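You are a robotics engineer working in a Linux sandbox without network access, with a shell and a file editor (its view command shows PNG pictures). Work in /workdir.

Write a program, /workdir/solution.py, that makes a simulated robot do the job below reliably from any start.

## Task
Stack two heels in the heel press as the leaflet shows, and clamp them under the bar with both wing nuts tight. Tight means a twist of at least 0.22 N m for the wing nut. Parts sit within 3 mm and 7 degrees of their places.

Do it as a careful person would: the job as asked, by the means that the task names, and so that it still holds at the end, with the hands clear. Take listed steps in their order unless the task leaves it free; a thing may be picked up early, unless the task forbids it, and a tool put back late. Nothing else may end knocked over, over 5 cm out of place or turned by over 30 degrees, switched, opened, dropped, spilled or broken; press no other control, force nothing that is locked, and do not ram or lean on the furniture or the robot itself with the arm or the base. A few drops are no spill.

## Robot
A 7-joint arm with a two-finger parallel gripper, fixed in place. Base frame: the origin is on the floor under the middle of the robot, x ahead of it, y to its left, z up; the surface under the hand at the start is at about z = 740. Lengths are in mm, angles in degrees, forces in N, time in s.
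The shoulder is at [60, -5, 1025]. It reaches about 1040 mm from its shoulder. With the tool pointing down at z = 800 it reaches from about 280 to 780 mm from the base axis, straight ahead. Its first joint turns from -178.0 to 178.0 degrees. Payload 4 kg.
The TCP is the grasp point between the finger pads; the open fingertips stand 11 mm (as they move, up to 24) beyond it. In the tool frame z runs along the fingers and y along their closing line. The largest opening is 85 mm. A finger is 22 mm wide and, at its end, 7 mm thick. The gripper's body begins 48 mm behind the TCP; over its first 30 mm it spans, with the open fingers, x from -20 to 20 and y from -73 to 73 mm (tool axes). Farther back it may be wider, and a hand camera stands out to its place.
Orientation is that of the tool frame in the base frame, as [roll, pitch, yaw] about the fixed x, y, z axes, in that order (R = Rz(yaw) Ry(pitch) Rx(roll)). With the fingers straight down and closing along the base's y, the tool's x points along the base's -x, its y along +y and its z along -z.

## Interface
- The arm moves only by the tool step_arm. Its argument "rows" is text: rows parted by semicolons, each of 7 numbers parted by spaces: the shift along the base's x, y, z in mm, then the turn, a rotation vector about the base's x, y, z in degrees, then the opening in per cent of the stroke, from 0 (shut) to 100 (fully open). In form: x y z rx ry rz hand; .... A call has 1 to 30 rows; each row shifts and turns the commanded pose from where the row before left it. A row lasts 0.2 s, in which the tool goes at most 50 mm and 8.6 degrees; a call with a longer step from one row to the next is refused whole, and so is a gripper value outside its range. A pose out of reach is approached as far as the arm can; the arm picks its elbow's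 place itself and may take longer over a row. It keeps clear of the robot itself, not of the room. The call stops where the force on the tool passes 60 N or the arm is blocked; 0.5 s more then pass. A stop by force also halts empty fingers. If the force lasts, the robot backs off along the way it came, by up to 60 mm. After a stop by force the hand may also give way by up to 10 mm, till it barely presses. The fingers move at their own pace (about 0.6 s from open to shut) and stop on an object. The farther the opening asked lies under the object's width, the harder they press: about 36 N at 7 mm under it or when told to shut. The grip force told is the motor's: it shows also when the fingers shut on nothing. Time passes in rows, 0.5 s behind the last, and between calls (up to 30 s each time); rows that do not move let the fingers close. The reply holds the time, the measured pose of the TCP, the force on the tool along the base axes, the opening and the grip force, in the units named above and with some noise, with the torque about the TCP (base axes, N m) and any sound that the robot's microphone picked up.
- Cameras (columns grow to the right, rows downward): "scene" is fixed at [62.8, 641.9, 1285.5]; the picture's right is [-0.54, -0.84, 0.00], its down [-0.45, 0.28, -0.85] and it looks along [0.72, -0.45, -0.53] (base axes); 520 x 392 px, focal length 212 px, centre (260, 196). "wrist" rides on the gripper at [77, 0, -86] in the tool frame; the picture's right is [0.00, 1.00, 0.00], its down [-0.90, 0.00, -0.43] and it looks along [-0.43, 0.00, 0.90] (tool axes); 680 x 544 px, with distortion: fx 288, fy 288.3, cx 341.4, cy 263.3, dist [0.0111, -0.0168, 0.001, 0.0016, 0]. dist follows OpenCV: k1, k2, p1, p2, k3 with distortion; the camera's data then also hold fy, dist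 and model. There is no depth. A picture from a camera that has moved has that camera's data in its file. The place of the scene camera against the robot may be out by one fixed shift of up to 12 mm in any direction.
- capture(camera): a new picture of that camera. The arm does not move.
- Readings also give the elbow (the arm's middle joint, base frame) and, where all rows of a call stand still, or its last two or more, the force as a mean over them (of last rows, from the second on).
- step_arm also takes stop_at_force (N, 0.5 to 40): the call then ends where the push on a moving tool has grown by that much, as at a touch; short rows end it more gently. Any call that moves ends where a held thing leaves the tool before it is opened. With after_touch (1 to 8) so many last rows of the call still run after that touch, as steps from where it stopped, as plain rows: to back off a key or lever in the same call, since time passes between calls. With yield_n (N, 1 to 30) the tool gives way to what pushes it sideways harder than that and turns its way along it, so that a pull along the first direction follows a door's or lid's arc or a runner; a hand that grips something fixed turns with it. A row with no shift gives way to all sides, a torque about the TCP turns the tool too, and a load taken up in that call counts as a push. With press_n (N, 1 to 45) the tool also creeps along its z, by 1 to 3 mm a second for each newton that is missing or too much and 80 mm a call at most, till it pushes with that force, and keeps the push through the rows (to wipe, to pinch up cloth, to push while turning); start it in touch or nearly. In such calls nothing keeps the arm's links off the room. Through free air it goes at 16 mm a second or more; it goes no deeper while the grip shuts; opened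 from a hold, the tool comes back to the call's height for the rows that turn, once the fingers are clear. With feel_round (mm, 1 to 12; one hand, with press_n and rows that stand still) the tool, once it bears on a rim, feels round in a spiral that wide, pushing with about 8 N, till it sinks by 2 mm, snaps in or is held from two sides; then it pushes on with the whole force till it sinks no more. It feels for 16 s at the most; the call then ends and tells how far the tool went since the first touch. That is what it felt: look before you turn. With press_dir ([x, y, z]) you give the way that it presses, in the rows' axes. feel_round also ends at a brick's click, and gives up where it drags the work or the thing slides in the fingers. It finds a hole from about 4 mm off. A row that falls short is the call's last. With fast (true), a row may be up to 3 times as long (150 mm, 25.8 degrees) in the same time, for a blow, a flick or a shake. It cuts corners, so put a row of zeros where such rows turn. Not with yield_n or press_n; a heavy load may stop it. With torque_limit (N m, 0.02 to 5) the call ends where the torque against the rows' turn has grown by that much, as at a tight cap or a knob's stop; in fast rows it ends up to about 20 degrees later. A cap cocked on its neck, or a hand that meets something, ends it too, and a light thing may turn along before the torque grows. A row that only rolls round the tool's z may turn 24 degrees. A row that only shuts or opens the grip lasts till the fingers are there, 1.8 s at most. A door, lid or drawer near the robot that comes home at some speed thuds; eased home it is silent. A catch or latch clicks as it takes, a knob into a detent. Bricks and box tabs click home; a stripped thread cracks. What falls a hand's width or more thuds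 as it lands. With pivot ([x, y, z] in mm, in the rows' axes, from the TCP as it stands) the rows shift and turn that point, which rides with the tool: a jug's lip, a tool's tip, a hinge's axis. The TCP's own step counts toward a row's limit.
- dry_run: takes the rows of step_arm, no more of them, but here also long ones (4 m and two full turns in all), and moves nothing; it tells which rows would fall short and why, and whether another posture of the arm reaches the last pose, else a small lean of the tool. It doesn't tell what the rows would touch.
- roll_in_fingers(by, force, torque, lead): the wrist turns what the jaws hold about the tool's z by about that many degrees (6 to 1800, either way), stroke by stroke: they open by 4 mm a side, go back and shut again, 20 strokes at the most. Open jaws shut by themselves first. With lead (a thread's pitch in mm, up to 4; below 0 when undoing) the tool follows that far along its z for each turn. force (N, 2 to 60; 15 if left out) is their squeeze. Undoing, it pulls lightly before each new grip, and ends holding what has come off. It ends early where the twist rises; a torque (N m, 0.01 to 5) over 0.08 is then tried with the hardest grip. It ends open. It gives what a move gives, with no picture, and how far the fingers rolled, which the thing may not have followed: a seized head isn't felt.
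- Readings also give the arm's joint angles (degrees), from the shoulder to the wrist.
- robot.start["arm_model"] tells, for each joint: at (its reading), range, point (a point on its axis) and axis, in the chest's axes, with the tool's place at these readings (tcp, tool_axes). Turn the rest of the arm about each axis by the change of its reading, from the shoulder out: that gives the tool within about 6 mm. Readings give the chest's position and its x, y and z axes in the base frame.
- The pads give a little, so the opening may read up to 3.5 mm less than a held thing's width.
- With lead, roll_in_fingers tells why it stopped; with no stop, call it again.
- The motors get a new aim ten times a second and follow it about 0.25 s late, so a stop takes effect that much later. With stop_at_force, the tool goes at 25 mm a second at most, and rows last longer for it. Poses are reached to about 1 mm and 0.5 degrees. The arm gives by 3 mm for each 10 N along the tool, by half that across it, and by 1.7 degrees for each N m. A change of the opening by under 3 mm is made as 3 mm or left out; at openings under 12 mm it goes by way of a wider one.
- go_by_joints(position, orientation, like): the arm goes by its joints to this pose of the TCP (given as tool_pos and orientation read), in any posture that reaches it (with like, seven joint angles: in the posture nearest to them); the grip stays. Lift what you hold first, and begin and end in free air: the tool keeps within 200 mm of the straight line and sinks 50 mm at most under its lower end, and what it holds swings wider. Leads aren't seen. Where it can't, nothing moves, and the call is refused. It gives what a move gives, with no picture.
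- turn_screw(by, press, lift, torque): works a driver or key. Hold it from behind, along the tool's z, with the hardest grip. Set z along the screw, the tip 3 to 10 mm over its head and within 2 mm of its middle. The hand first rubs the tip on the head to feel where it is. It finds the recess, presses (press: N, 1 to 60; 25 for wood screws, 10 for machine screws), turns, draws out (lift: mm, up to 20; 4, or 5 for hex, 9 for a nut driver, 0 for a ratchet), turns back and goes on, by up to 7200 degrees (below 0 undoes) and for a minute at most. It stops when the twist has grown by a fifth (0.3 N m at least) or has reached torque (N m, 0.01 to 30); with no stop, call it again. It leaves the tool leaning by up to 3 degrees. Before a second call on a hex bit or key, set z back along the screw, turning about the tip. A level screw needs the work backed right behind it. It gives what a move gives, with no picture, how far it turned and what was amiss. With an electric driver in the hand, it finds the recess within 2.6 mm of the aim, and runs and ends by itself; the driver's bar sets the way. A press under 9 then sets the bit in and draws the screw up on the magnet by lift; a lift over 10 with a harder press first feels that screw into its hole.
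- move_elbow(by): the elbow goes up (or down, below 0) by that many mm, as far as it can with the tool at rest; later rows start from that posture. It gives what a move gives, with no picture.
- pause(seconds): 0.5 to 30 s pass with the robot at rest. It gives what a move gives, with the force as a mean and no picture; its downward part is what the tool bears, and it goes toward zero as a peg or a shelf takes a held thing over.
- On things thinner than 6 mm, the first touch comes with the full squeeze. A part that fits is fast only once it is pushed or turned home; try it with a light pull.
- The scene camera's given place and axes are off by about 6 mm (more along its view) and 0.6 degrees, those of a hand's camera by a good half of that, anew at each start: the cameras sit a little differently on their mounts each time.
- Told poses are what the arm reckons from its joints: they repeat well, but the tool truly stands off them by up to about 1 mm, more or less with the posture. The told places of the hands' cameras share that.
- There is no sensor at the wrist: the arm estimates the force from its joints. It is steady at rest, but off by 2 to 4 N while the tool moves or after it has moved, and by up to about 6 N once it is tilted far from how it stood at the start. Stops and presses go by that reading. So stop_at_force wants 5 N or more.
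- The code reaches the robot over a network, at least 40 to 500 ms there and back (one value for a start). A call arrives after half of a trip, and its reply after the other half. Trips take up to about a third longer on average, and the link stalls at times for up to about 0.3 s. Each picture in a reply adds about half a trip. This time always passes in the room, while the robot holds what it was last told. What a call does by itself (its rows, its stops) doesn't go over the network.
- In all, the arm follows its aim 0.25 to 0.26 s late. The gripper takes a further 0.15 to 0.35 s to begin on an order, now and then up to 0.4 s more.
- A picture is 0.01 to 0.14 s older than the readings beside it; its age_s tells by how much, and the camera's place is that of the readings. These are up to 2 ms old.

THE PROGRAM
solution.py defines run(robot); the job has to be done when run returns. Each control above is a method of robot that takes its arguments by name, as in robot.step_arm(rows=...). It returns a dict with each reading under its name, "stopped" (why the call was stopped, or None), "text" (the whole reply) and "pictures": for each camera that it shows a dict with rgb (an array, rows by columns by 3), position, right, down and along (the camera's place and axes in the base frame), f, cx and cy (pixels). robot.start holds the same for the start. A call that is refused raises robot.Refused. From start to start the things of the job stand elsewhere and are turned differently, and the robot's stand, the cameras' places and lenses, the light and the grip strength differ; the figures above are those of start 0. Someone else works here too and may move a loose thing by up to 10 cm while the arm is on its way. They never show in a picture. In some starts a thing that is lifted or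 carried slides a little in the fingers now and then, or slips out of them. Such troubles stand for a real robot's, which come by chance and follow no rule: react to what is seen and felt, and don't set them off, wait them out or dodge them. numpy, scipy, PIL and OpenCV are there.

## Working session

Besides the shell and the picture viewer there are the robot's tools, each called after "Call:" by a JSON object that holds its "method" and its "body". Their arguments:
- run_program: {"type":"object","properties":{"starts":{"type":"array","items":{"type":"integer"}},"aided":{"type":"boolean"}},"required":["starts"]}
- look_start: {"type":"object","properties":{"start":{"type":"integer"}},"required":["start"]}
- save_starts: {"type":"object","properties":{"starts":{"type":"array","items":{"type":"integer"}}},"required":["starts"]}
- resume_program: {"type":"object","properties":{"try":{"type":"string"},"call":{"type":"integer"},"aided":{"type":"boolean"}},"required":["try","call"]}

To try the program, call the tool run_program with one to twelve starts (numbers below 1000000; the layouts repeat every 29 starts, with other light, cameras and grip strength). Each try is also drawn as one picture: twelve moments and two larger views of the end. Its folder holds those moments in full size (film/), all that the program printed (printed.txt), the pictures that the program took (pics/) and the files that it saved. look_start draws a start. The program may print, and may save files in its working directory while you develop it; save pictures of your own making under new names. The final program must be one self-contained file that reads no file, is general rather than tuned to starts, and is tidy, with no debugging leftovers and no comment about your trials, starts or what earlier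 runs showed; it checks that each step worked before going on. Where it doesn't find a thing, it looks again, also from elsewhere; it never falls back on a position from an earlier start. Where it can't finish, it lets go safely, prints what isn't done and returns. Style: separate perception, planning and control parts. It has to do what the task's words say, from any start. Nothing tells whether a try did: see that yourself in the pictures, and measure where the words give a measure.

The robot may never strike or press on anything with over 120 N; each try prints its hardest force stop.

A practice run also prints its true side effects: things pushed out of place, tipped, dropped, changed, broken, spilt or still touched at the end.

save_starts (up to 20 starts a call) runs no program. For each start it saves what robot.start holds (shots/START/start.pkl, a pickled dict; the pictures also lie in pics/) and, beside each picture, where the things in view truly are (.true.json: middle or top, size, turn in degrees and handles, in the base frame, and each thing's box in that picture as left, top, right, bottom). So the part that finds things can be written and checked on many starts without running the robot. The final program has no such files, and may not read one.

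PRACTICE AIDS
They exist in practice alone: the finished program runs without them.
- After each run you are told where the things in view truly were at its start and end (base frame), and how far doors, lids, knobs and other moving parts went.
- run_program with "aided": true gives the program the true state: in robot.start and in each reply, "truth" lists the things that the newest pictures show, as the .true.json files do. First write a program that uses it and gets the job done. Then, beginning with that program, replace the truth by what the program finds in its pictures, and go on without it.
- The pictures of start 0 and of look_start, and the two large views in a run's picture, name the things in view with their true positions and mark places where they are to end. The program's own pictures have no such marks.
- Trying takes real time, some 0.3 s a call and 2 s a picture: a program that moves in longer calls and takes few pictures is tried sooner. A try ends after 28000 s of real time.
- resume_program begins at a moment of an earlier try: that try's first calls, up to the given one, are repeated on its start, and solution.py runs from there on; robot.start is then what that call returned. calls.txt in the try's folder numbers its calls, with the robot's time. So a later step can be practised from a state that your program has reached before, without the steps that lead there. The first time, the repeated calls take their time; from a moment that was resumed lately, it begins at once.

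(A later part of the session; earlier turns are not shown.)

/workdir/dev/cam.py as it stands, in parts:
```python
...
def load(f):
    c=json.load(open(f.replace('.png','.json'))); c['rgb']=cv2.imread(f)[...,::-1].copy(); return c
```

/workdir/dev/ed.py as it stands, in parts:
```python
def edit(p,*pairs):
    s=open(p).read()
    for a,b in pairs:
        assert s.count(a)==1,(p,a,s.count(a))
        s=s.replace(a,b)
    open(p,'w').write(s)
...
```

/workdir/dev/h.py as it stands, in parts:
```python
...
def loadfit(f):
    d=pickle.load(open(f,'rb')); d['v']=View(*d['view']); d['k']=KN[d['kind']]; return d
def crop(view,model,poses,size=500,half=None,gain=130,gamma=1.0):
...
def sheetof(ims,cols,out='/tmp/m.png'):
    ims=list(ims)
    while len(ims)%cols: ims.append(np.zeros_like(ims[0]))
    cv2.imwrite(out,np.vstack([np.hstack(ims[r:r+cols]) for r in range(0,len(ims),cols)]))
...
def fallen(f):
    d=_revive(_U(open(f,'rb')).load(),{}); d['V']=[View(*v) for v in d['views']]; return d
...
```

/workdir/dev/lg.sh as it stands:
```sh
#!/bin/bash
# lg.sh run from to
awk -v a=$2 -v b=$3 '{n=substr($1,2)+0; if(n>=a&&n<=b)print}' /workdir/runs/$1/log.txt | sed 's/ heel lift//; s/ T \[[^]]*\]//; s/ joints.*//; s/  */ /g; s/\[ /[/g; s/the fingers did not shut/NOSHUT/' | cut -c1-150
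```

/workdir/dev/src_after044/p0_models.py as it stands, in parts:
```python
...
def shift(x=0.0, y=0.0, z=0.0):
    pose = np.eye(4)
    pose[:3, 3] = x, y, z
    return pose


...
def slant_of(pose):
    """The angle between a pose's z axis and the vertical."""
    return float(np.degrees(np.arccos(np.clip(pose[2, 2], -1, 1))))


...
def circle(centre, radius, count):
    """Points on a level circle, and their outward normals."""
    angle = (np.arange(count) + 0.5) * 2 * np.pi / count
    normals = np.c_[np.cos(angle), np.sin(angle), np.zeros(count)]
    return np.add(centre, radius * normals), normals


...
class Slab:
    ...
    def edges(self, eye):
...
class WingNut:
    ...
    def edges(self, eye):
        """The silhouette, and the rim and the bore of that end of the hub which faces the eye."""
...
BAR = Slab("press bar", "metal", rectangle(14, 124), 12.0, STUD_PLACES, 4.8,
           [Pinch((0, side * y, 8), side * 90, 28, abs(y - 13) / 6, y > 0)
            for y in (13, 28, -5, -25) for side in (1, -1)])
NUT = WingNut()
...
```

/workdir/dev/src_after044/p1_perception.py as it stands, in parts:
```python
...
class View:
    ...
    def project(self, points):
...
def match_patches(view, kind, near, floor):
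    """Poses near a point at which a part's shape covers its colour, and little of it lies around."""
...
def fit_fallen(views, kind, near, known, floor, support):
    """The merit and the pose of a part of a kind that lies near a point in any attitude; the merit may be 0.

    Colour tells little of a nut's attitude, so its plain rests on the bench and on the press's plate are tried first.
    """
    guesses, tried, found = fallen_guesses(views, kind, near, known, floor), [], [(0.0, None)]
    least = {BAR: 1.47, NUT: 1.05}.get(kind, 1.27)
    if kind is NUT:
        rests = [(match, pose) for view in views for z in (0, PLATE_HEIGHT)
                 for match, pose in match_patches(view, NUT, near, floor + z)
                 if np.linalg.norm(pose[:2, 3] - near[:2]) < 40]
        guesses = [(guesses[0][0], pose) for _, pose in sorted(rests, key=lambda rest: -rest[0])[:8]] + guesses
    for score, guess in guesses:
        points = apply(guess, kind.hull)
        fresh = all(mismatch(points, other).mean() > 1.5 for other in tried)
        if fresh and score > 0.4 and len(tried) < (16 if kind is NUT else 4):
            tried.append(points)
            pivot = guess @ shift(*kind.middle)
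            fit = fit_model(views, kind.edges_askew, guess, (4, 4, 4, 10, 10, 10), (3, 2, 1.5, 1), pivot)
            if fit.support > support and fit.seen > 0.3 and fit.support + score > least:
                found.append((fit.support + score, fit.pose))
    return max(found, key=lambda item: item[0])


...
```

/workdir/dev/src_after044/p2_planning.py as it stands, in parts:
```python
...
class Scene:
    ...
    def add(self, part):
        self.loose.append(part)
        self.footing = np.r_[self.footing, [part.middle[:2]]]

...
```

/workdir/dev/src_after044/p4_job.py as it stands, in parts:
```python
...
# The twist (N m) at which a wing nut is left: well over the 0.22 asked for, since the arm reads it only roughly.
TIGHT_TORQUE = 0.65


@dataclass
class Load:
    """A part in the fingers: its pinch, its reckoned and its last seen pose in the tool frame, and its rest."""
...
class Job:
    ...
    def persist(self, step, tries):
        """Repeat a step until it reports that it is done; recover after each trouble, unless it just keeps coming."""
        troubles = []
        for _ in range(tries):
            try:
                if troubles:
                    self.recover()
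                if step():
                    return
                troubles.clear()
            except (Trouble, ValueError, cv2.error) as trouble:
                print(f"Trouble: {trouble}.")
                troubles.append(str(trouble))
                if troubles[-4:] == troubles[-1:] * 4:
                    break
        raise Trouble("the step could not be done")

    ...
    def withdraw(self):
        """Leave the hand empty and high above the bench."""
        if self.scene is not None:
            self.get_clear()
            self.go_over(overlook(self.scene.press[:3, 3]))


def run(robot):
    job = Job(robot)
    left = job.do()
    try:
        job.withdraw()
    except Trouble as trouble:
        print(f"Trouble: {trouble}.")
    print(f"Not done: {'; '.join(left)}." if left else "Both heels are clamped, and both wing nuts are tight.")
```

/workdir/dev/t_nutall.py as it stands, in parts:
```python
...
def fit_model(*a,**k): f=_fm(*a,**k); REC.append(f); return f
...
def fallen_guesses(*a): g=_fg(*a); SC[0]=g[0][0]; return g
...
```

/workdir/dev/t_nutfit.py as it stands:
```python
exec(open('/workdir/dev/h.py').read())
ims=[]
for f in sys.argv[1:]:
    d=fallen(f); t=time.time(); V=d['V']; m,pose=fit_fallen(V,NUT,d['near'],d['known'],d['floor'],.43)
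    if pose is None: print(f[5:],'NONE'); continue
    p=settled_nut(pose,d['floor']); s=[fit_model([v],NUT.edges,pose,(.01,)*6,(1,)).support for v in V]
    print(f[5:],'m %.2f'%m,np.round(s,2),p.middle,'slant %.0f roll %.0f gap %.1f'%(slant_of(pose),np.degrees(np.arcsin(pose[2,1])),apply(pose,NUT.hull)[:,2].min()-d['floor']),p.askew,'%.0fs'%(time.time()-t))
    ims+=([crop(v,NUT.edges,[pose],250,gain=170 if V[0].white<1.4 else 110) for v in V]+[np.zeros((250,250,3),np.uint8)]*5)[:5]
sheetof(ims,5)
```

View /tmp/m.png

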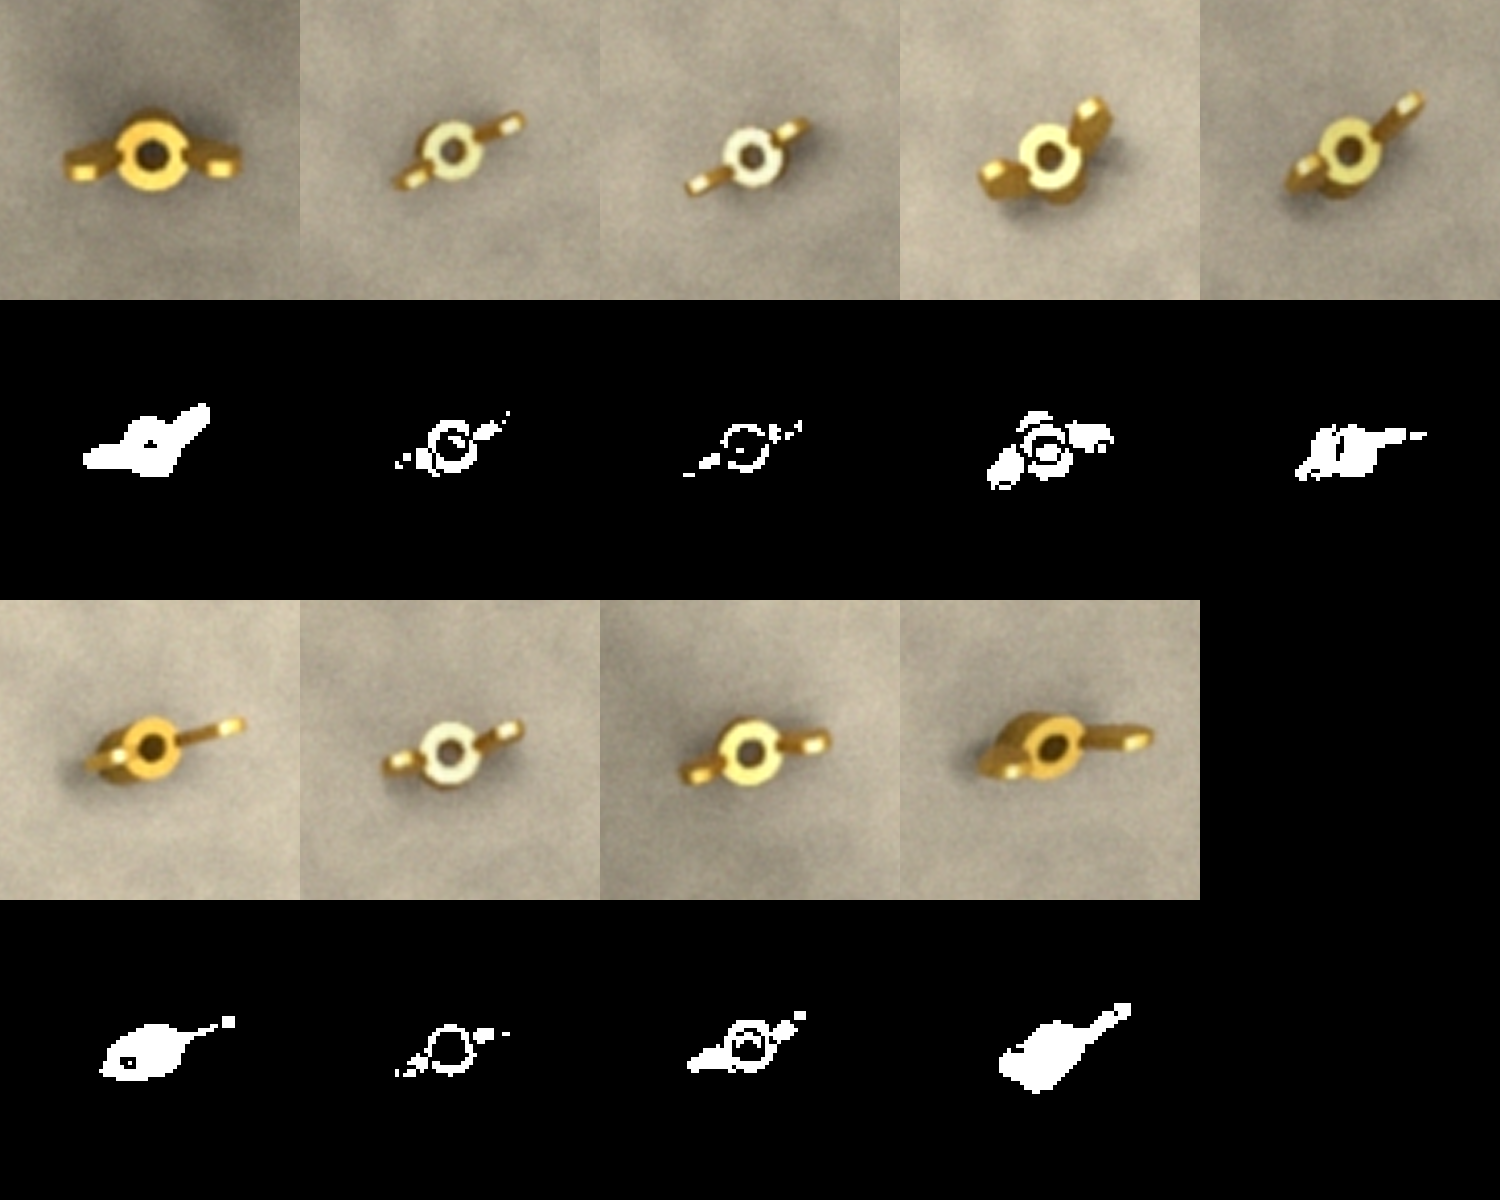

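```bash
cd /workdir; cat > /tmp/a.py <<'E'
exec(open('/workdir/dev/h.py').read())
d=fallen(f'runs/045_start164/fits/469_fallen.pk'); V=d['V']
pts,_=circle((475.5,318.3,752.2),6.3,12)
for sv,v in zip(d['views'],V):
    px=v.project(pts).round().astype(int); r=np.asarray(sv[0]['rgb'])[px[:,1],px[:,0]]; b=v.rgb[px[:,1],px[:,0]]
    R,G,B=np.median(b,0); print(np.median(r,0),np.median(b,0),'white %.2f ruddy %.3f golden %.3f'%(v.white,(R-G)/(R+G),(G-B)/(G+B)),np.asarray(sv[0]['rgb']).reshape(-1,3).max(0))
g=fallen_guesses(V,NUT,d['near'],d['known'],d['floor']); print([round(s,2) for s,_ in g[:5]])
rests=[(m,p) for v in V for z in (0,16) for m,p in match_patches(v,NUT,d['near'],d['floor']+z)]
for m,p in sorted(rests,key=lambda r:-r[0])[:10]:
    f=fit_model(V,NUT.edges,p,(4,4,4,10,10,10),(3,2,1.5,1),p@shift(*NUT.middle)); print('%.2f'%m,round(slant_of(p)),p[:3,3],'->%.2f'%f.support,round(slant_of(f.pose)),f.pose[:3,3])
E
python3 /tmp/a.py; cat dev/t_nutall.py
```

```text
[252. 211. 105.] [1.36 1.21 0.69] white 1.38 ruddy 0.061 golden 0.275 [255 255 230]
[235.5 230.  168. ] [1.38 1.43 1.19] white 1.49 ruddy -0.018 golden 0.090 [249 241 215]
[212. 201. 161.] [1.16 1.17 1.07] white 1.39 ruddy -0.004 golden 0.042 [255 255 254]
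[203.  189.5 145.5] [1.09 1.08 0.94] white 1.36 ruddy 0.004 golden 0.065 [255 255 255]
[221.5 209.  122.5] [1.4  1.4  0.94] white 1.61 ruddy -0.000 golden 0.196 [241 235 201]
[np.float64(0.36), np.float64(0.36), np.float64(0.36), np.float64(0.36), np.float64(0.36)]
0.75 0 [474.28 317.06 740.19] ->0.74 1 [474.75 316.99 739.97]
0.70 0 [475.53 318.31 740.19] ->0.75 1 [474.76 316.98 739.97]
0.69 0 [476.78 322.06 756.19] ->0.20 18 [480.41 321.39 756.43]
0.68 125 [476.41 324.17 754.09] ->0.35 137 [476.64 321.03 751.47]
0.62 0 [468.03 317.06 756.19] ->0.29 7 [468.75 317.46 754.1 ]
0.61 125 [476.46 329.56 770.09] ->0.29 141 [475.89 327.35 769.99]
0.61 0 [473.03 317.06 740.19] ->0.75 1 [474.77 316.99 739.98]
0.60 125 [472.75 309.74 754.09] ->0.39 125 [471.76 311.95 751.4 ]
0.60 180 [476.78 319.56 762.19] ->0.38 177 [475.43 319.01 758.05]
0.57 180 [470.53 319.56 762.19] ->0.32 177 [470.33 318.22 763.97]
exec(open('/workdir/dev/h.py').read())
# merit of the best nut fit in every recorded multi-view look; optional gain to mimic overexposure
half,target=int(sys.argv[1]),float(sys.argv[2]); fs=sorted(sum((glob.glob(p+'/fits/*_fallen.pk') for p in sys.argv[4:]),[]))[half::int(sys.argv[3])]
_fm=fit_model; REC=[]
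def fit_model(*a,**k): f=_fm(*a,**k); REC.append(f); return f
_fg=fallen_guesses; SC=[0]
def fallen_guesses(*a): g=_fg(*a); SC[0]=g[0][0]; return g
for f in fs:
    d=fallen(f)
    if d['kinds'][0] is not NUT: continue
    V=d['V']
    if target: g=target/(255/np.median([v.white for v in V])); V=[spoil(s,gain=g) for s in d['views']]
    REC.clear(); m,pose=fit_fallen(V,NUT,d['near'],d['known'],d['floor'],.43)
    b=max(REC,key=lambda f:f.support,default=None); T=d.get('truth') or []; T=T['things'] if isinstance(T,dict) else T
    c=apply(pose if pose is not None else b.pose,NUT.middle) if b else d['near']
    t=min([t for t in T if 'nut' in t['name']],key=lambda t:np.linalg.norm(t['centre']-c),default=None)
    e=np.linalg.norm(t['centre']-c) if t else 99
    print(f[5:-10].replace('/fits',''),len(V),'score %.2f'%SC[0],b and 'sup %.2f'%b.support,'NONE' if pose is None else 'sl %.0f'%slant_of(pose),'err %.1f'%e if e<40 else 'no-truth',t['tilt'] if e<40 else '',flush=True)
```

```bash
cd /workdir; cat > /tmp/e.py <<'E'
exec(open('/workdir/dev/ed.py').read())
edit('/workdir/src/p1_perception.py',
("""    Colour tells little of a nut's attitude, so its plain rests on the bench and on the press's plate are tried first.
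""","""    Colour tells little of a nut's attitude, so its plain rests on the bench and on the press's plate are tried first.
    Glare can take most of its colour, which good edges make up for.
"""),
("""    least = {BAR: 1.47, NUT: 1.05}.get(kind, 1.27)
""","""    least, palest, most = {BAR: (1.47, 0.4, 4), NUT: (1.0, 0.2, 16)}.get(kind, (1.27, 0.4, 4))
"""),
("if fresh and score > 0.4 and len(tried) < (16 if kind is NUT else 4):","if fresh and score > palest and len(tried) < most:"))
E
python3 /tmp/e.py
ls runs/04[2-5]*/fits/*_fallen.pk | wc -l
(timeout 560 python3 dev/t_nutall.py 0 0 2 runs/045_* > /tmp/n0.txt 2>&1 &  timeout 560 python3 dev/t_nutall.py 1 0 2 runs/045_* > /tmp/n1.txt 2>&1; wait); cat /tmp/n0.txt /tmp/n1.txt | sort | sed 's/045_start//'
```

```text
265
147/359 5 score 0.66 sup 0.72 sl 90 no-truth 
147/382 5 score 0.67 sup 0.62 sl 90 no-truth 
147/403 5 score 0.65 sup 0.67 sl 90 no-truth 
147/423 5 score 0.62 sup 0.79 sl 1 no-truth 
147/452 5 score 0.61 sup 0.79 sl 0 no-truth 
147/479 5 score 0.71 sup 0.69 sl 93 no-truth 
147/500 5 score 0.67 sup 0.67 sl 89 no-truth 
147/521 5 score 0.63 sup 0.69 sl 1 no-truth 
150/340 5 score 0.68 sup 0.82 sl 90 no-truth 
150/361 4 score 0.66 sup 0.77 sl 0 no-truth 
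150/372 5 score 0.69 sup 0.78 sl 0 no-truth 
150/399 5 score 0.73 sup 0.90 sl 91 no-truth 
150/419 5 score 0.62 sup 0.85 sl 90 no-truth 
150/439 5 score 0.64 sup 0.78 sl 1 no-truth 
153/444 5 score 0.61 sup 0.74 sl 90 no-truth 
153/469 5 score 0.50 sup 0.80 sl 1 no-truth 
153/496 5 score 0.64 sup 0.75 sl 96 no-truth 
153/516 5 score 0.56 sup 0.73 sl 1 no-truth 
154/446 4 score 0.70 sup 0.81 sl 91 no-truth 
154/466 5 score 0.60 sup 0.78 sl 0 no-truth 
154/494 5 score 0.65 sup 0.80 sl 93 no-truth 
154/515 5 score 0.49 sup 0.79 sl 1 no-truth 
155/393 5 score 0.71 sup 0.81 sl 90 no-truth 
155/413 5 score 0.65 sup 0.77 sl 0 no-truth 
155/441 5 score 0.65 sup 0.84 sl 88 no-truth 
155/461 5 score 0.59 sup 0.76 sl 0 no-truth 
159/252 5 score 0.68 sup 0.88 sl 89 no-truth 
159/262 5 score 0.70 sup 0.82 sl 91 no-truth 
159/283 5 score 0.69 sup 0.79 sl 90 no-truth 
159/303 5 score 0.59 sup 0.82 sl 0 no-truth 
159/325 4 score 0.70 sup 0.86 sl 1 no-truth 
159/348 5 score 0.61 sup 0.85 sl 1 no-truth 
159/375 5 score 0.68 sup 0.89 sl 89 no-truth 
159/396 5 score 0.67 sup 0.81 sl 91 no-truth 
159/417 5 score 0.60 sup 0.82 sl 1 no-truth 
159/442 5 score 0.63 sup 0.86 sl 91 no-truth 
159/462 5 score 0.59 sup 0.79 sl 1 no-truth 
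160/241 5 score 0.71 sup 0.65 sl 90 no-truth 
160/261 5 score 0.68 sup 0.59 sl 92 no-truth 
160/281 5 score 0.64 sup 0.75 sl 1 no-truth 
160/303 4 score 0.26 sup 0.19 NONE no-truth 
160/316 5 score 0.33 sup 0.21 NONE no-truth 
160/328 4 score 0.70 sup 0.68 sl 1 no-truth 
160/355 5 score 0.53 sup 0.82 sl 1 no-truth 
160/383 5 score 0.63 sup 0.72 sl 90 no-truth 
160/408 5 score 0.71 sup 0.85 sl 123 no-truth 
160/428 5 score 0.72 sup 0.82 sl 123 no-truth 
160/448 5 score 0.53 sup 0.77 sl 1 no-truth 
164/400 4 score 0.74 sup 0.70 sl 88 no-truth 
164/422 5 score 0.59 sup 0.74 sl 1 no-truth 
164/449 5 score 0.54 sup 0.66 sl 90 no-truth 
164/469 5 score 0.36 sup 0.75 sl 1 no-truth 
164/481 4 score 0.06 None NONE no-truth 
164/496 5 score 0.39 sup 0.75 sl 1 no-truth 
164/511 5 score 0.38 sup 0.71 sl 1 no-truth 
164/523 4 score 0.03 None NONE no-truth 
164/531 4 score 0.11 None NONE no-truth 
164/541 4 score 0.31 sup 0.72 sl 2 no-truth 
164/554 5 score 0.35 sup 0.79 sl 0 no-truth 
```

```bash
cd /workdir; cp dev/src_after044/p1_perception.py /tmp/p1_old.py; diff /tmp/p1_old.py src/p1_perception.py; cp /tmp/p1_old.py src/p1_perception.py; cat > /tmp/e.py <<'E'
exec(open('/workdir/dev/ed.py').read())
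edit('/workdir/src/p1_perception.py',
("""    Colour tells little of a nut's attitude, so its plain rests on the bench and on the press's plate are tried first.
""","""    Colour tells little of a nut's attitude, and glare can take most of it. So its plain rests on the bench and on the
    press's plate are tried first, and judged by their edges.
"""),
("""        guesses = [(guesses[0][0], pose) for _, pose in sorted(rests, key=lambda rest: -rest[0])[:8]] + guesses
""","""        rests.sort(key=lambda rest: -rest[0])
        guesses = [(max(guesses[0][0], 0.5), pose) for _, pose in rests[:8]] + guesses
"""))
E
python3 /tmp/e.py; python3 dev/t_nutfit.py runs/045_start164/fits/{469,481,496,511,523,531,541,554}_fallen.pk runs/045_start160/fits/{303,316}_fallen.pk
```

```text
509a510
>     Glare can take most of its colour, which good edges make up for.
512c513
<     least = {BAR: 1.47, NUT: 1.05}.get(kind, 1.27)
---
>     least, palest, most = {BAR: (1.47, 0.4, 4), NUT: (1.0, 0.2, 16)}.get(kind, (1.27, 0.4, 4))
521c522
<         if fresh and score > 0.4 and len(tried) < (16 if kind is NUT else 4):
---
>         if fresh and score > palest and len(tried) < most:
045_start164/fits/469_fallen.pk m 1.24 [0.77 0.87 0.74 0.7  0.65] [474.57 317.07 751.19] slant 1 roll -1 gap -0.4 False 7s
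045_start164/fits/481_fallen.pk NONE
045_start164/fits/496_fallen.pk m 1.25 [0.77 0.9  0.73 0.74 0.59] [474.4  317.14 751.19] slant 1 roll 1 gap -0.8 False 7s
045_start164/fits/511_fallen.pk m 1.21 [0.77 0.88 0.84 0.57 0.49] [474.64 317.   751.19] slant 1 roll -1 gap -0.7 False 6s
045_start164/fits/523_fallen.pk NONE
045_start164/fits/531_fallen.pk NONE
045_start164/fits/541_fallen.pk m 1.22 [0.76 0.73 0.95 0.4 ] [474.08 317.16 751.19] slant 2 roll 1 gap -1.2 False 5s
045_start164/fits/554_fallen.pk m 1.29 [0.9  0.95 0.76 0.75 0.54] [474.56 317.06 751.19] slant 0 roll -0 gap -0.6 False 7s
045_start160/fits/303_fallen.pk NONE
045_start160/fits/316_fallen.pk NONE
```

```bash
cd /workdir; cat dev/hooks.py | sed -n 1,200p; cat dev/exp_slip.py; cat dev/sum.sh
```

```text
# ---- dev hooks ----
import pickle,time,traceback,os
np.set_printoptions(precision=2,suppress=True,linewidth=200)
JL=open('joints.txt','w'); LOG=open('log.txt','w'); CALLS=[0]; T0=time.time()
def log(*a): print('[%d]'%CALLS[0],*a,file=LOG,flush=True)
class Proxy:
    def __init__(s,r): s.r=r; s.start=r.start; s.Refused=r.Refused
    def __getattr__(s,n):
        f=getattr(s.r,n)
        def g(**k):
            CALLS[0]+=1; rep=f(**k)
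            if n!='capture': print(CALLS[0],n,rep['tool_pos'],rep['orientation'],rep['joint angles'],rep['elbow'],rep['gripper_width'],rep['clock'],file=JL,flush=True)
            if n=='capture': LASTPIC[0]=rep['pictures'][k['camera']]; TRUTH[0]=rep.get('truth')
            elif rep.get('stopped') or k.get('stop_at_force') or k.get('torque_limit') or k.get('press_n'):
                log('  ',' '.join('%s=%s'%(a[:6],b) for a,b in k.items() if a!='rows'),'pos',rep['tool_pos'],'F',rep['wrist_force'],'T',rep['ft_torque'],'w',rep['gripper_width'],(rep.get('stopped') or '').replace('the force on the tool changed by as much as was asked','touch').split('; the commanded')[0][:120])
            for line in rep.get('text','').split('\n'):
                if any(w in line for w in ('sound','heard','thud','crack','click','microphone')): log('   SOUND',line)
            return rep
        return g
LASTPIC=[None]; TRUTH=[None]
def overlay(view,model,pose,name,half=None):
    e=model(apply(inverse(pose),view.eye)); P=apply(pose,e.points); px=view.project(P); vis=view.sees(P)
    c=(px.min(0)+px.max(0))/2; h=half or max(50,(px.max(0)-px.min(0)).max()/2+25); k=200/h
    M=np.array([[k,0,200-k*c[0]],[0,k,200-k*c[1]]])
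    im=cv2.warpAffine((view.rgb*130).clip(0,255).astype(np.uint8)[...,::-1].copy(),M,(400,400),flags=cv2.INTER_CUBIC)
    for q,v in zip(px,vis): cv2.circle(im,tuple(np.round((k*(q-c)+200)*16).astype(int)),12,(0,255,0) if v else (255,0,255),-1,cv2.LINE_AA,4)
    os.makedirs('ov',exist_ok=True); cv2.imwrite('ov/%03d_%s.png'%(CALLS[0],name),im)
_look=Arm.look
def look(self):
    v=_look(self); v.saved=(LASTPIC[0],v.tool.copy(),self.opening,self.mount.copy()); return v
Arm.look=look
def keep(view,name,**k):
    os.makedirs('fits',exist_ok=True); pickle.dump(dict(view=view.saved,**k),open('fits/%03d_%s.pkl'%(CALLS[0],name),'wb'))
_fit_held=fit_held
def fit_held(view,kind,expected,pinch,*a):
    f=_fit_held(view,kind,expected,pinch,*a); T=inverse(view.tool)
    log('held',kind.name,'sup %.2f seen %.2f'%(f.support,f.seen),'moved',difference(T@expected@shift(*pinch.point),T@f.pose@shift(*pinch.point)),'w',view.opening)
    overlay(view,kind.edges,f.pose,'held'); keep(view,'held',kind=kind.name,expected=expected,pinch=vars(pinch),pose=f.pose); return f
class _P(pickle.Pickler):
    def persistent_id(s,o): return o.name if any(o is k for k in KINDS) else None
    def reducer_override(s,o):
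        if type(o).__name__ in ('Scene','Part','Load','Pinch','Screwing') : return (dict,(),None,None,iter([('__c',type(o).__name__)]+list(vars(o).items())))
        return NotImplemented
class _U(pickle.Unpickler):
    def persistent_load(s,n): return {k.name:k for k in KINDS}[n]
def _revive(o,memo):
    if isinstance(o,dict) and '__c' in o:
        if id(o) not in memo:
            c=globals()[o['__c']]; r=memo[id(o)]=c.__new__(c); r.__dict__.update({k:_revive(v,memo) for k,v in o.items() if k!='__c'})
        return memo[id(o)]
    if isinstance(o,dict): return {k:_revive(v,memo) for k,v in o.items()}
    if isinstance(o,list): return [_revive(v,memo) for v in o]
    return o
def dump_scene(job):
    os.makedirs('state',exist_ok=True)
    _P(open('state/%d.pkl'%CALLS[0],'wb')).dump(dict(job={k:v for k,v in vars(job).items() if k not in('robot','arm')},arm={k:v for k,v in vars(job.arm).items() if k not in('robot','reply')}))
def load_scene(job,path):
    d=_revive(_U(open(path,'rb')).load(),{}); job.__dict__.update(d['job']); job.arm.__dict__.update(d['arm'])
    CALLS[0]=int(os.path.basename(path)[:-4])
def _wrap(name,before=None,after=None):
    f=getattr(Job,name)
    def g(self,*a,**k):
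        if before: before(self,*a,**k)
        try: r=f(self,*a,**k)
        except Trouble as e: log('TROUBLE in',name,e); raise
        except Exception: log('BUG',traceback.format_exc()); raise
        if after: after(self,r,*a,**k)
        return r
    setattr(Job,name,g)
_wrap('advance',lambda j,k,s:(log('=== advance',k.name,s,'clock',j.arm.reply['clock'],'real %.0f'%(time.time()-T0),'joints',j.arm.joints.round()),dump_scene(j)))
_wrap('take',lambda j,g:log('take',g.part.kind.name,g.part.middle,'slant %.0f'%slant_of(g.part.pose),'tilt',g.tilt,'roll %.0f'%np.degrees(np.arcsin(g.tool[2,1])),'askew'*g.part.askew,'flipped'*g.part.flipped,'pinch',round(g.pinch.yaw),round(g.pinch.width,1),'open',round(g.opening,1)))
_wrap('drag',lambda j,g:log('DRAG',g.part.kind.name,g.part.middle,'askew'*g.part.askew,'tilt',g.tilt,'way',g.way))
_wrap('search',lambda j,p:log('search',np.round(p),'missing',[k.name for k in j.scene.missing()]),lambda j,r,*a:log('parts',' '.join('%s%s'%(p.kind.name.split()[0],p.middle[:2].round().astype(int).tolist()) for p in j.scene.loose)))
_wrap('recover',lambda j:(log('RECOVER',j.arm.opening,j.arm.asked,j.load is not None),dump_scene(j)))
_wrap('set_down',lambda j:(dump_scene(j),log('set down slant %.0f'%slant_of(j.load.rest),'tool slant %.0f'%(180-slant_of(j.load.tool_for(j.load.rest))))))
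_wrap('get_bearings'); _wrap('right_wrist',lambda j:log('UNFLIP')); _wrap('start_nut',lambda j,r:dump_scene(j)); _wrap('tighten',lambda j:(log('=== tighten'),dump_scene(j)),lambda j,r:dump_scene(j))
_wrap('turn_nut',None,lambda j,r,n,*a,**k:log('turn',[m is n for m in j.scene.placed].index(True)-11,a,'z %.2f'%n.pose[2,3],r))
_find_again=find_again
def find_again(view,part,*a):
    r=_find_again(view,part,*a); kind=part.kind; who=traceback.extract_stack(limit=2)[0].name
    if who=='measure' or r is None:
        log('rest',who,kind.name,'GONE %s'%part.middle if r is None else 'moved %s'%difference(part.pose@shift(*kind.middle),r@shift(*kind.middle)))
        overlay(view,kind.edges,part.pose if r is None else r,'rest'); keep(view,'rest',kind=kind.name,expected=part.pose,pose=r)
    return r
_fit_stacked=fit_stacked
def fit_stacked(view,part):
    f=_fit_stacked(view,part); kind=part.kind
    log('stacked',kind.name,'sup %.2f seen %.2f'%(f.support,f.seen),'moved',difference(part.pose,f.pose))
    overlay(view,kind.edges,f.pose,'stack'); keep(view,'stack',kind=kind.name,expected=part.pose,pose=f.pose); return f
_note=Job.note_parts
def note_parts(self,view):
    r=_note(self,view); VIEWS.append(view.saved); pickle.dump(VIEWS,open('views.pkl','wb')); return r
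Job.note_parts=note_parts; VIEWS=[]
_ff=find_fallen
def find_fallen(views,kinds,near,known,floor,**k):
    p=_ff(views,kinds,near,known,floor,**k)
    log('inspect',kinds[0].name,np.round(near),len(views),p and (p.middle,'slant %.0f'%slant_of(p.pose),'askew'*p.askew,'flipped'*p.flipped))
    _P(open('fits/%03d_fallen.pk'%CALLS[0],'wb')).dump(dict(views=[v.saved for v in views],kinds=kinds,near=near,known=known,floor=floor,part=p,truth=TRUTH[0]))
    if p: overlay(views[0],p.kind.edges_askew,p.pose,'fallen')
    return p
os.makedirs('fits',exist_ok=True)
_run=run
def resumed(robot,path):
    robot=Proxy(robot); st=dict(robot.start); st['pictures']=pickle.load(open('/workdir/shots/0/start.pkl','rb'))['pictures']; robot.start=st
    job=Job(robot); load_scene(job,path); return job
def run(robot):
    try: _run(Proxy(robot))
    except Exception: log(traceback.format_exc()); print(traceback.format_exc()[-500:])

# deliberate drops while carrying
_go=Job.go_over; RNG=[None]; DROPS=[0]; PD={'brown':.13,'tan':.13,'black':.35,'metal':.35,'brass':.25}
def _go_over(self,goal):
    if RNG[0] is None: RNG[0]=np.random.default_rng(int(abs(self.scene.press[0,3]*1000+self.scene.press[1,3]*77)))
    load,arm=self.load,self.arm
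    if load is not None and DROPS[0]<4 and distance(arm.aim,at_height(goal,arm.aim[2,3]))>60 and RNG[0].random()<PD[load.part.kind.colour]:
        route=plan_route(self.scene,arm.aim,goal,arm.opening,apply(load.held,load.part.kind.hull))
        if route:
            n=min(len(route),max(1,int(len(route)*RNG[0].uniform(.15,1.05)))); DROPS[0]+=1
            arm.travel(route[:n]); a=arm.asked
            log('DEV DROP',load.part.kind.name,apply(inverse(self.scene.press),arm.pose[:3,3]).round())
            arm.work_fingers(min(85,load.pinch.width+12)); arm.work_fingers(a)
            arm.travel(route[n-1:n+3]); raise Trouble('dev drop')
    return _go(self,goal)
Job.go_over=_go_over
#!/bin/bash
# sum.sh RUNPREFIX : one line per recovery
for r in /workdir/runs/$1_*; do echo "== ${r##*/}"; grep -h "BUG\|TROUBLE in \(advance\|recover\|tighten\|get_b\)\|inspect\|askew.*pinch\|flipped.*pinch\|UNFLIP\|DRAG\|DEV" $r/log.txt | grep -v "dev drop" | sed 's/TROUBLE in advance/T/; s/ heel lift//; s/the arm did not get through (stopped in//; s/: the held thing left.*/ SLIP/; s/(array(\[[^]]*\]),//; s/\[ *[-0-9.]* \+[-0-9.]* \+[-0-9.]* *\]//; s/  */ /g; s/rubber heel //; s/the fingers did not shut on the/NOSHUT/; s/ as they should//; s/ pinch.*//' | tr -d "'" | tr '\n' ';' | cut -c1-${2:-900}; echo; done
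```

```bash
cd /workdir; cat > /tmp/a.py <<'E'
exec(open('/workdir/dev/h.py').read())
ims=[]
for r,ns in (('153',(102,104,106)),('153',(178,180,182)),('154',(116,118,120)),('164',(45,47,49))):
    fs=sorted(glob.glob(f'runs/045_start{r}/fits/*_held.pkl'),key=lambda f:int(os.path.basename(f)[:3]))
    i=[int(os.path.basename(f)[:3]) for f in fs].index(ns[-1])
    for f in fs[i-2:i+1]:
        d=loadfit(f); im=crop(d['v'],d['k'].edges,[d['expected'],d['pose']],380); cv2.putText(im,f[14:-9],(5,15),0,.5,(255,255,255)); ims.append(im)
sheetof(ims,3)
E
python3 /tmp/a.py; dev/lg.sh 045_start153 96 112; dev/lg.sh 045_start154 112 126; dev/lg.sh 045_start164 40 56
```

```text
[98] rest measure largest moved [-0.02 -0.22 -0.62 -0.01 -0.08 -0.26]
[98] take largest [406.03 299.58 744.76] slant 0 tilt 0 roll 0 pinch -90 59 open 73.0
[101] stop_a=8 pos [405.9, 299.2, 760.6] F [1.0, 0.1, 2.5] w 72.3 
[104] held largest sup 0.26 seen 0.93 moved [1.03 -0.5 0.03 0.18 0.33 0.47] w 59.3
[106] held largest sup 0.29 seen 0.93 moved [1.41 -0.83 0.03 0.21 0.25 1.32] w 59.3
[106] TROUBLE in advance the largest was not made out in the fingers
[106] RECOVER 59.3 50 True
[107] set down slant 0 tool slant 0
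[110] stop_a=6 pos [406.5, 299.5, 767.2] F [0.6, 0.3, 3.0] w 59.3 stopped in row 14: touch
[112] search [[537. 146. 866.]
[112] rest measure medium moved [-0.42 0.06 -0.44 0. -0.02 -0.11]
[112] take medium [707.42 227.43 744.45] slant 0 tilt 10 roll 0 pinch 90 51 open 65.0
[115] stop_a=8 pos [706.6, 227.4, 763.8] F [-0.6, -1.2, 0.5] w 65.2 
[118] held medium sup 0.85 seen 0.93 moved [-1.3 -0.07 0.03 -0.05 0.39 -0.11] w 50.8
[120] held medium sup 0.14 seen 0.94 moved [-0.93 -0.02 -0. -0.01 -0. -0.69] w 50.8
[120] TROUBLE in advance the medium was not made out in the fingers
[120] RECOVER 50.8 42 True
[121] set down slant 0 tool slant 10
[124] stop_a=6 pos [488.0, 328.2, 764.6] F [0.4, 0.0, 0.8] w 50.0 stopped in row 19: touch
[126] search [[634. 94. 864.]
[41] rest measure largest moved [1.72 1.26 -0.58 -0.01 -0.09 0.01]
[41] take largest [555.08 498.53 743.87] slant 0 tilt 0 roll 0 pinch -90 59 open 73.0
[44] stop_a=8 pos [555.3, 499.0, 760.0] F [-1.2, -2.2, 1.7] w 73.6 
[47] held largest sup 0.93 seen 0.95 moved [0.46 -0.03 -0.01 0.07 0.33 -0.07] w 59.1
[49] held largest sup 0.21 seen 0.95 moved [1.66 -0.15 0. -0.03 -0.02 -0.66] w 59.1
[49] TROUBLE in advance the largest was not made out in the fingers
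[49] RECOVER 59.1 50 True
[50] set down slant 0 tool slant 0
[53] stop_a=6 pos [539.4, -220.8, 761.0] F [-2.2, -0.2, 0.6] w 59.1 stopped in row 19: touch
[55] search [[587. 53. 865.]
```

View /tmp/m.png

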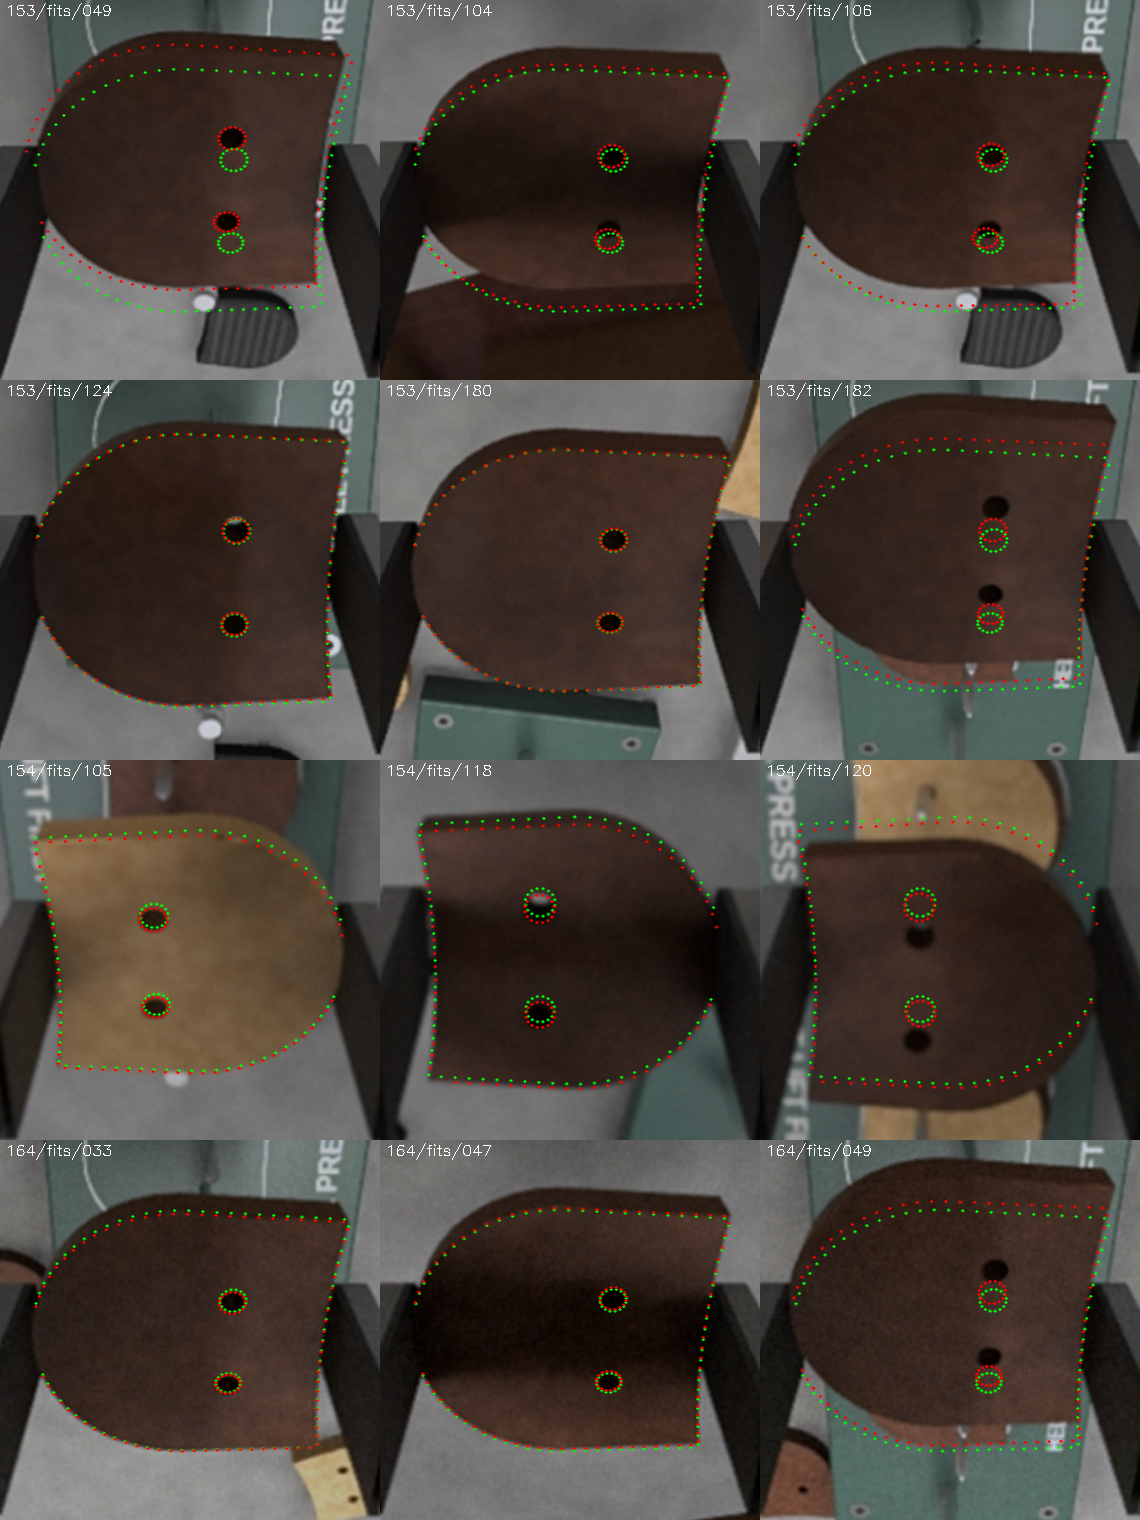

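```bash
cd /workdir; cat > /tmp/e.py <<'E'
exec(open('/workdir/dev/ed.py').read())
edit('/workdir/src/p4_job.py',
("""TIGHT_TORQUE = 0.65
""","""TIGHT_TORQUE = 0.65

# What ends a step: trouble that was seen or felt, or a picture from which no pose can be worked out.
SETBACKS = (Trouble, ValueError, IndexError, cv2.error)
"""),
("except (Trouble, ValueError, cv2.error) as trouble:","except SETBACKS as trouble:"),
("""        job.withdraw()
    except Trouble as trouble:""","""        job.withdraw()
    except SETBACKS as trouble:"""))
E
python3 /tmp/e.py; python3 - <<'E'
import pickle,glob,numpy as np
S=set()
for f in glob.glob('/workdir/shots/*/start.pkl'):
    d=pickle.load(open(f,'rb')); S.add((tuple(np.round(d['chest position'])),round(d['tool_pos'][2],-1)))
print(S)
E
dev/build.sh dev/hooks.py dev/exp_slip.py
```

```text
{((np.float64(0.0), np.float64(0.0), np.float64(1025.0)), 1080.0), ((np.float64(-0.0), np.float64(-0.0), np.float64(1025.0)), 1010.0), ((np.float64(0.0), np.float64(0.0), np.float64(1025.0)), 1070.0), ((np.float64(-0.0), np.float64(-0.0), np.float64(1025.0)), 1060.0), ((np.float64(0.0), np.float64(0.0), np.float64(1025.0)), 1050.0), ((np.float64(0.0), np.float64(0.0), np.float64(1025.0)), 1040.0), ((np.float64(-0.0), np.float64(0.0), np.float64(1025.0)), 1030.0), ((np.float64(0.0), np.float64(-0.0), np.float64(1025.0)), 1120.0), ((np.float64(-0.0), np.float64(0.0), np.float64(1024.0)), 1030.0), ((np.float64(0.0), np.float64(0.0), np.float64(1025.0)), 1020.0), ((np.float64(0.0), np.float64(-0.0), np.float64(1025.0)), 1110.0), ((np.float64(0.0), np.float64(0.0), np.float64(1025.0)), 1100.0), ((np.float64(0.0), np.float64(-0.0), np.float64(1025.0)), 1090.0)}
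```

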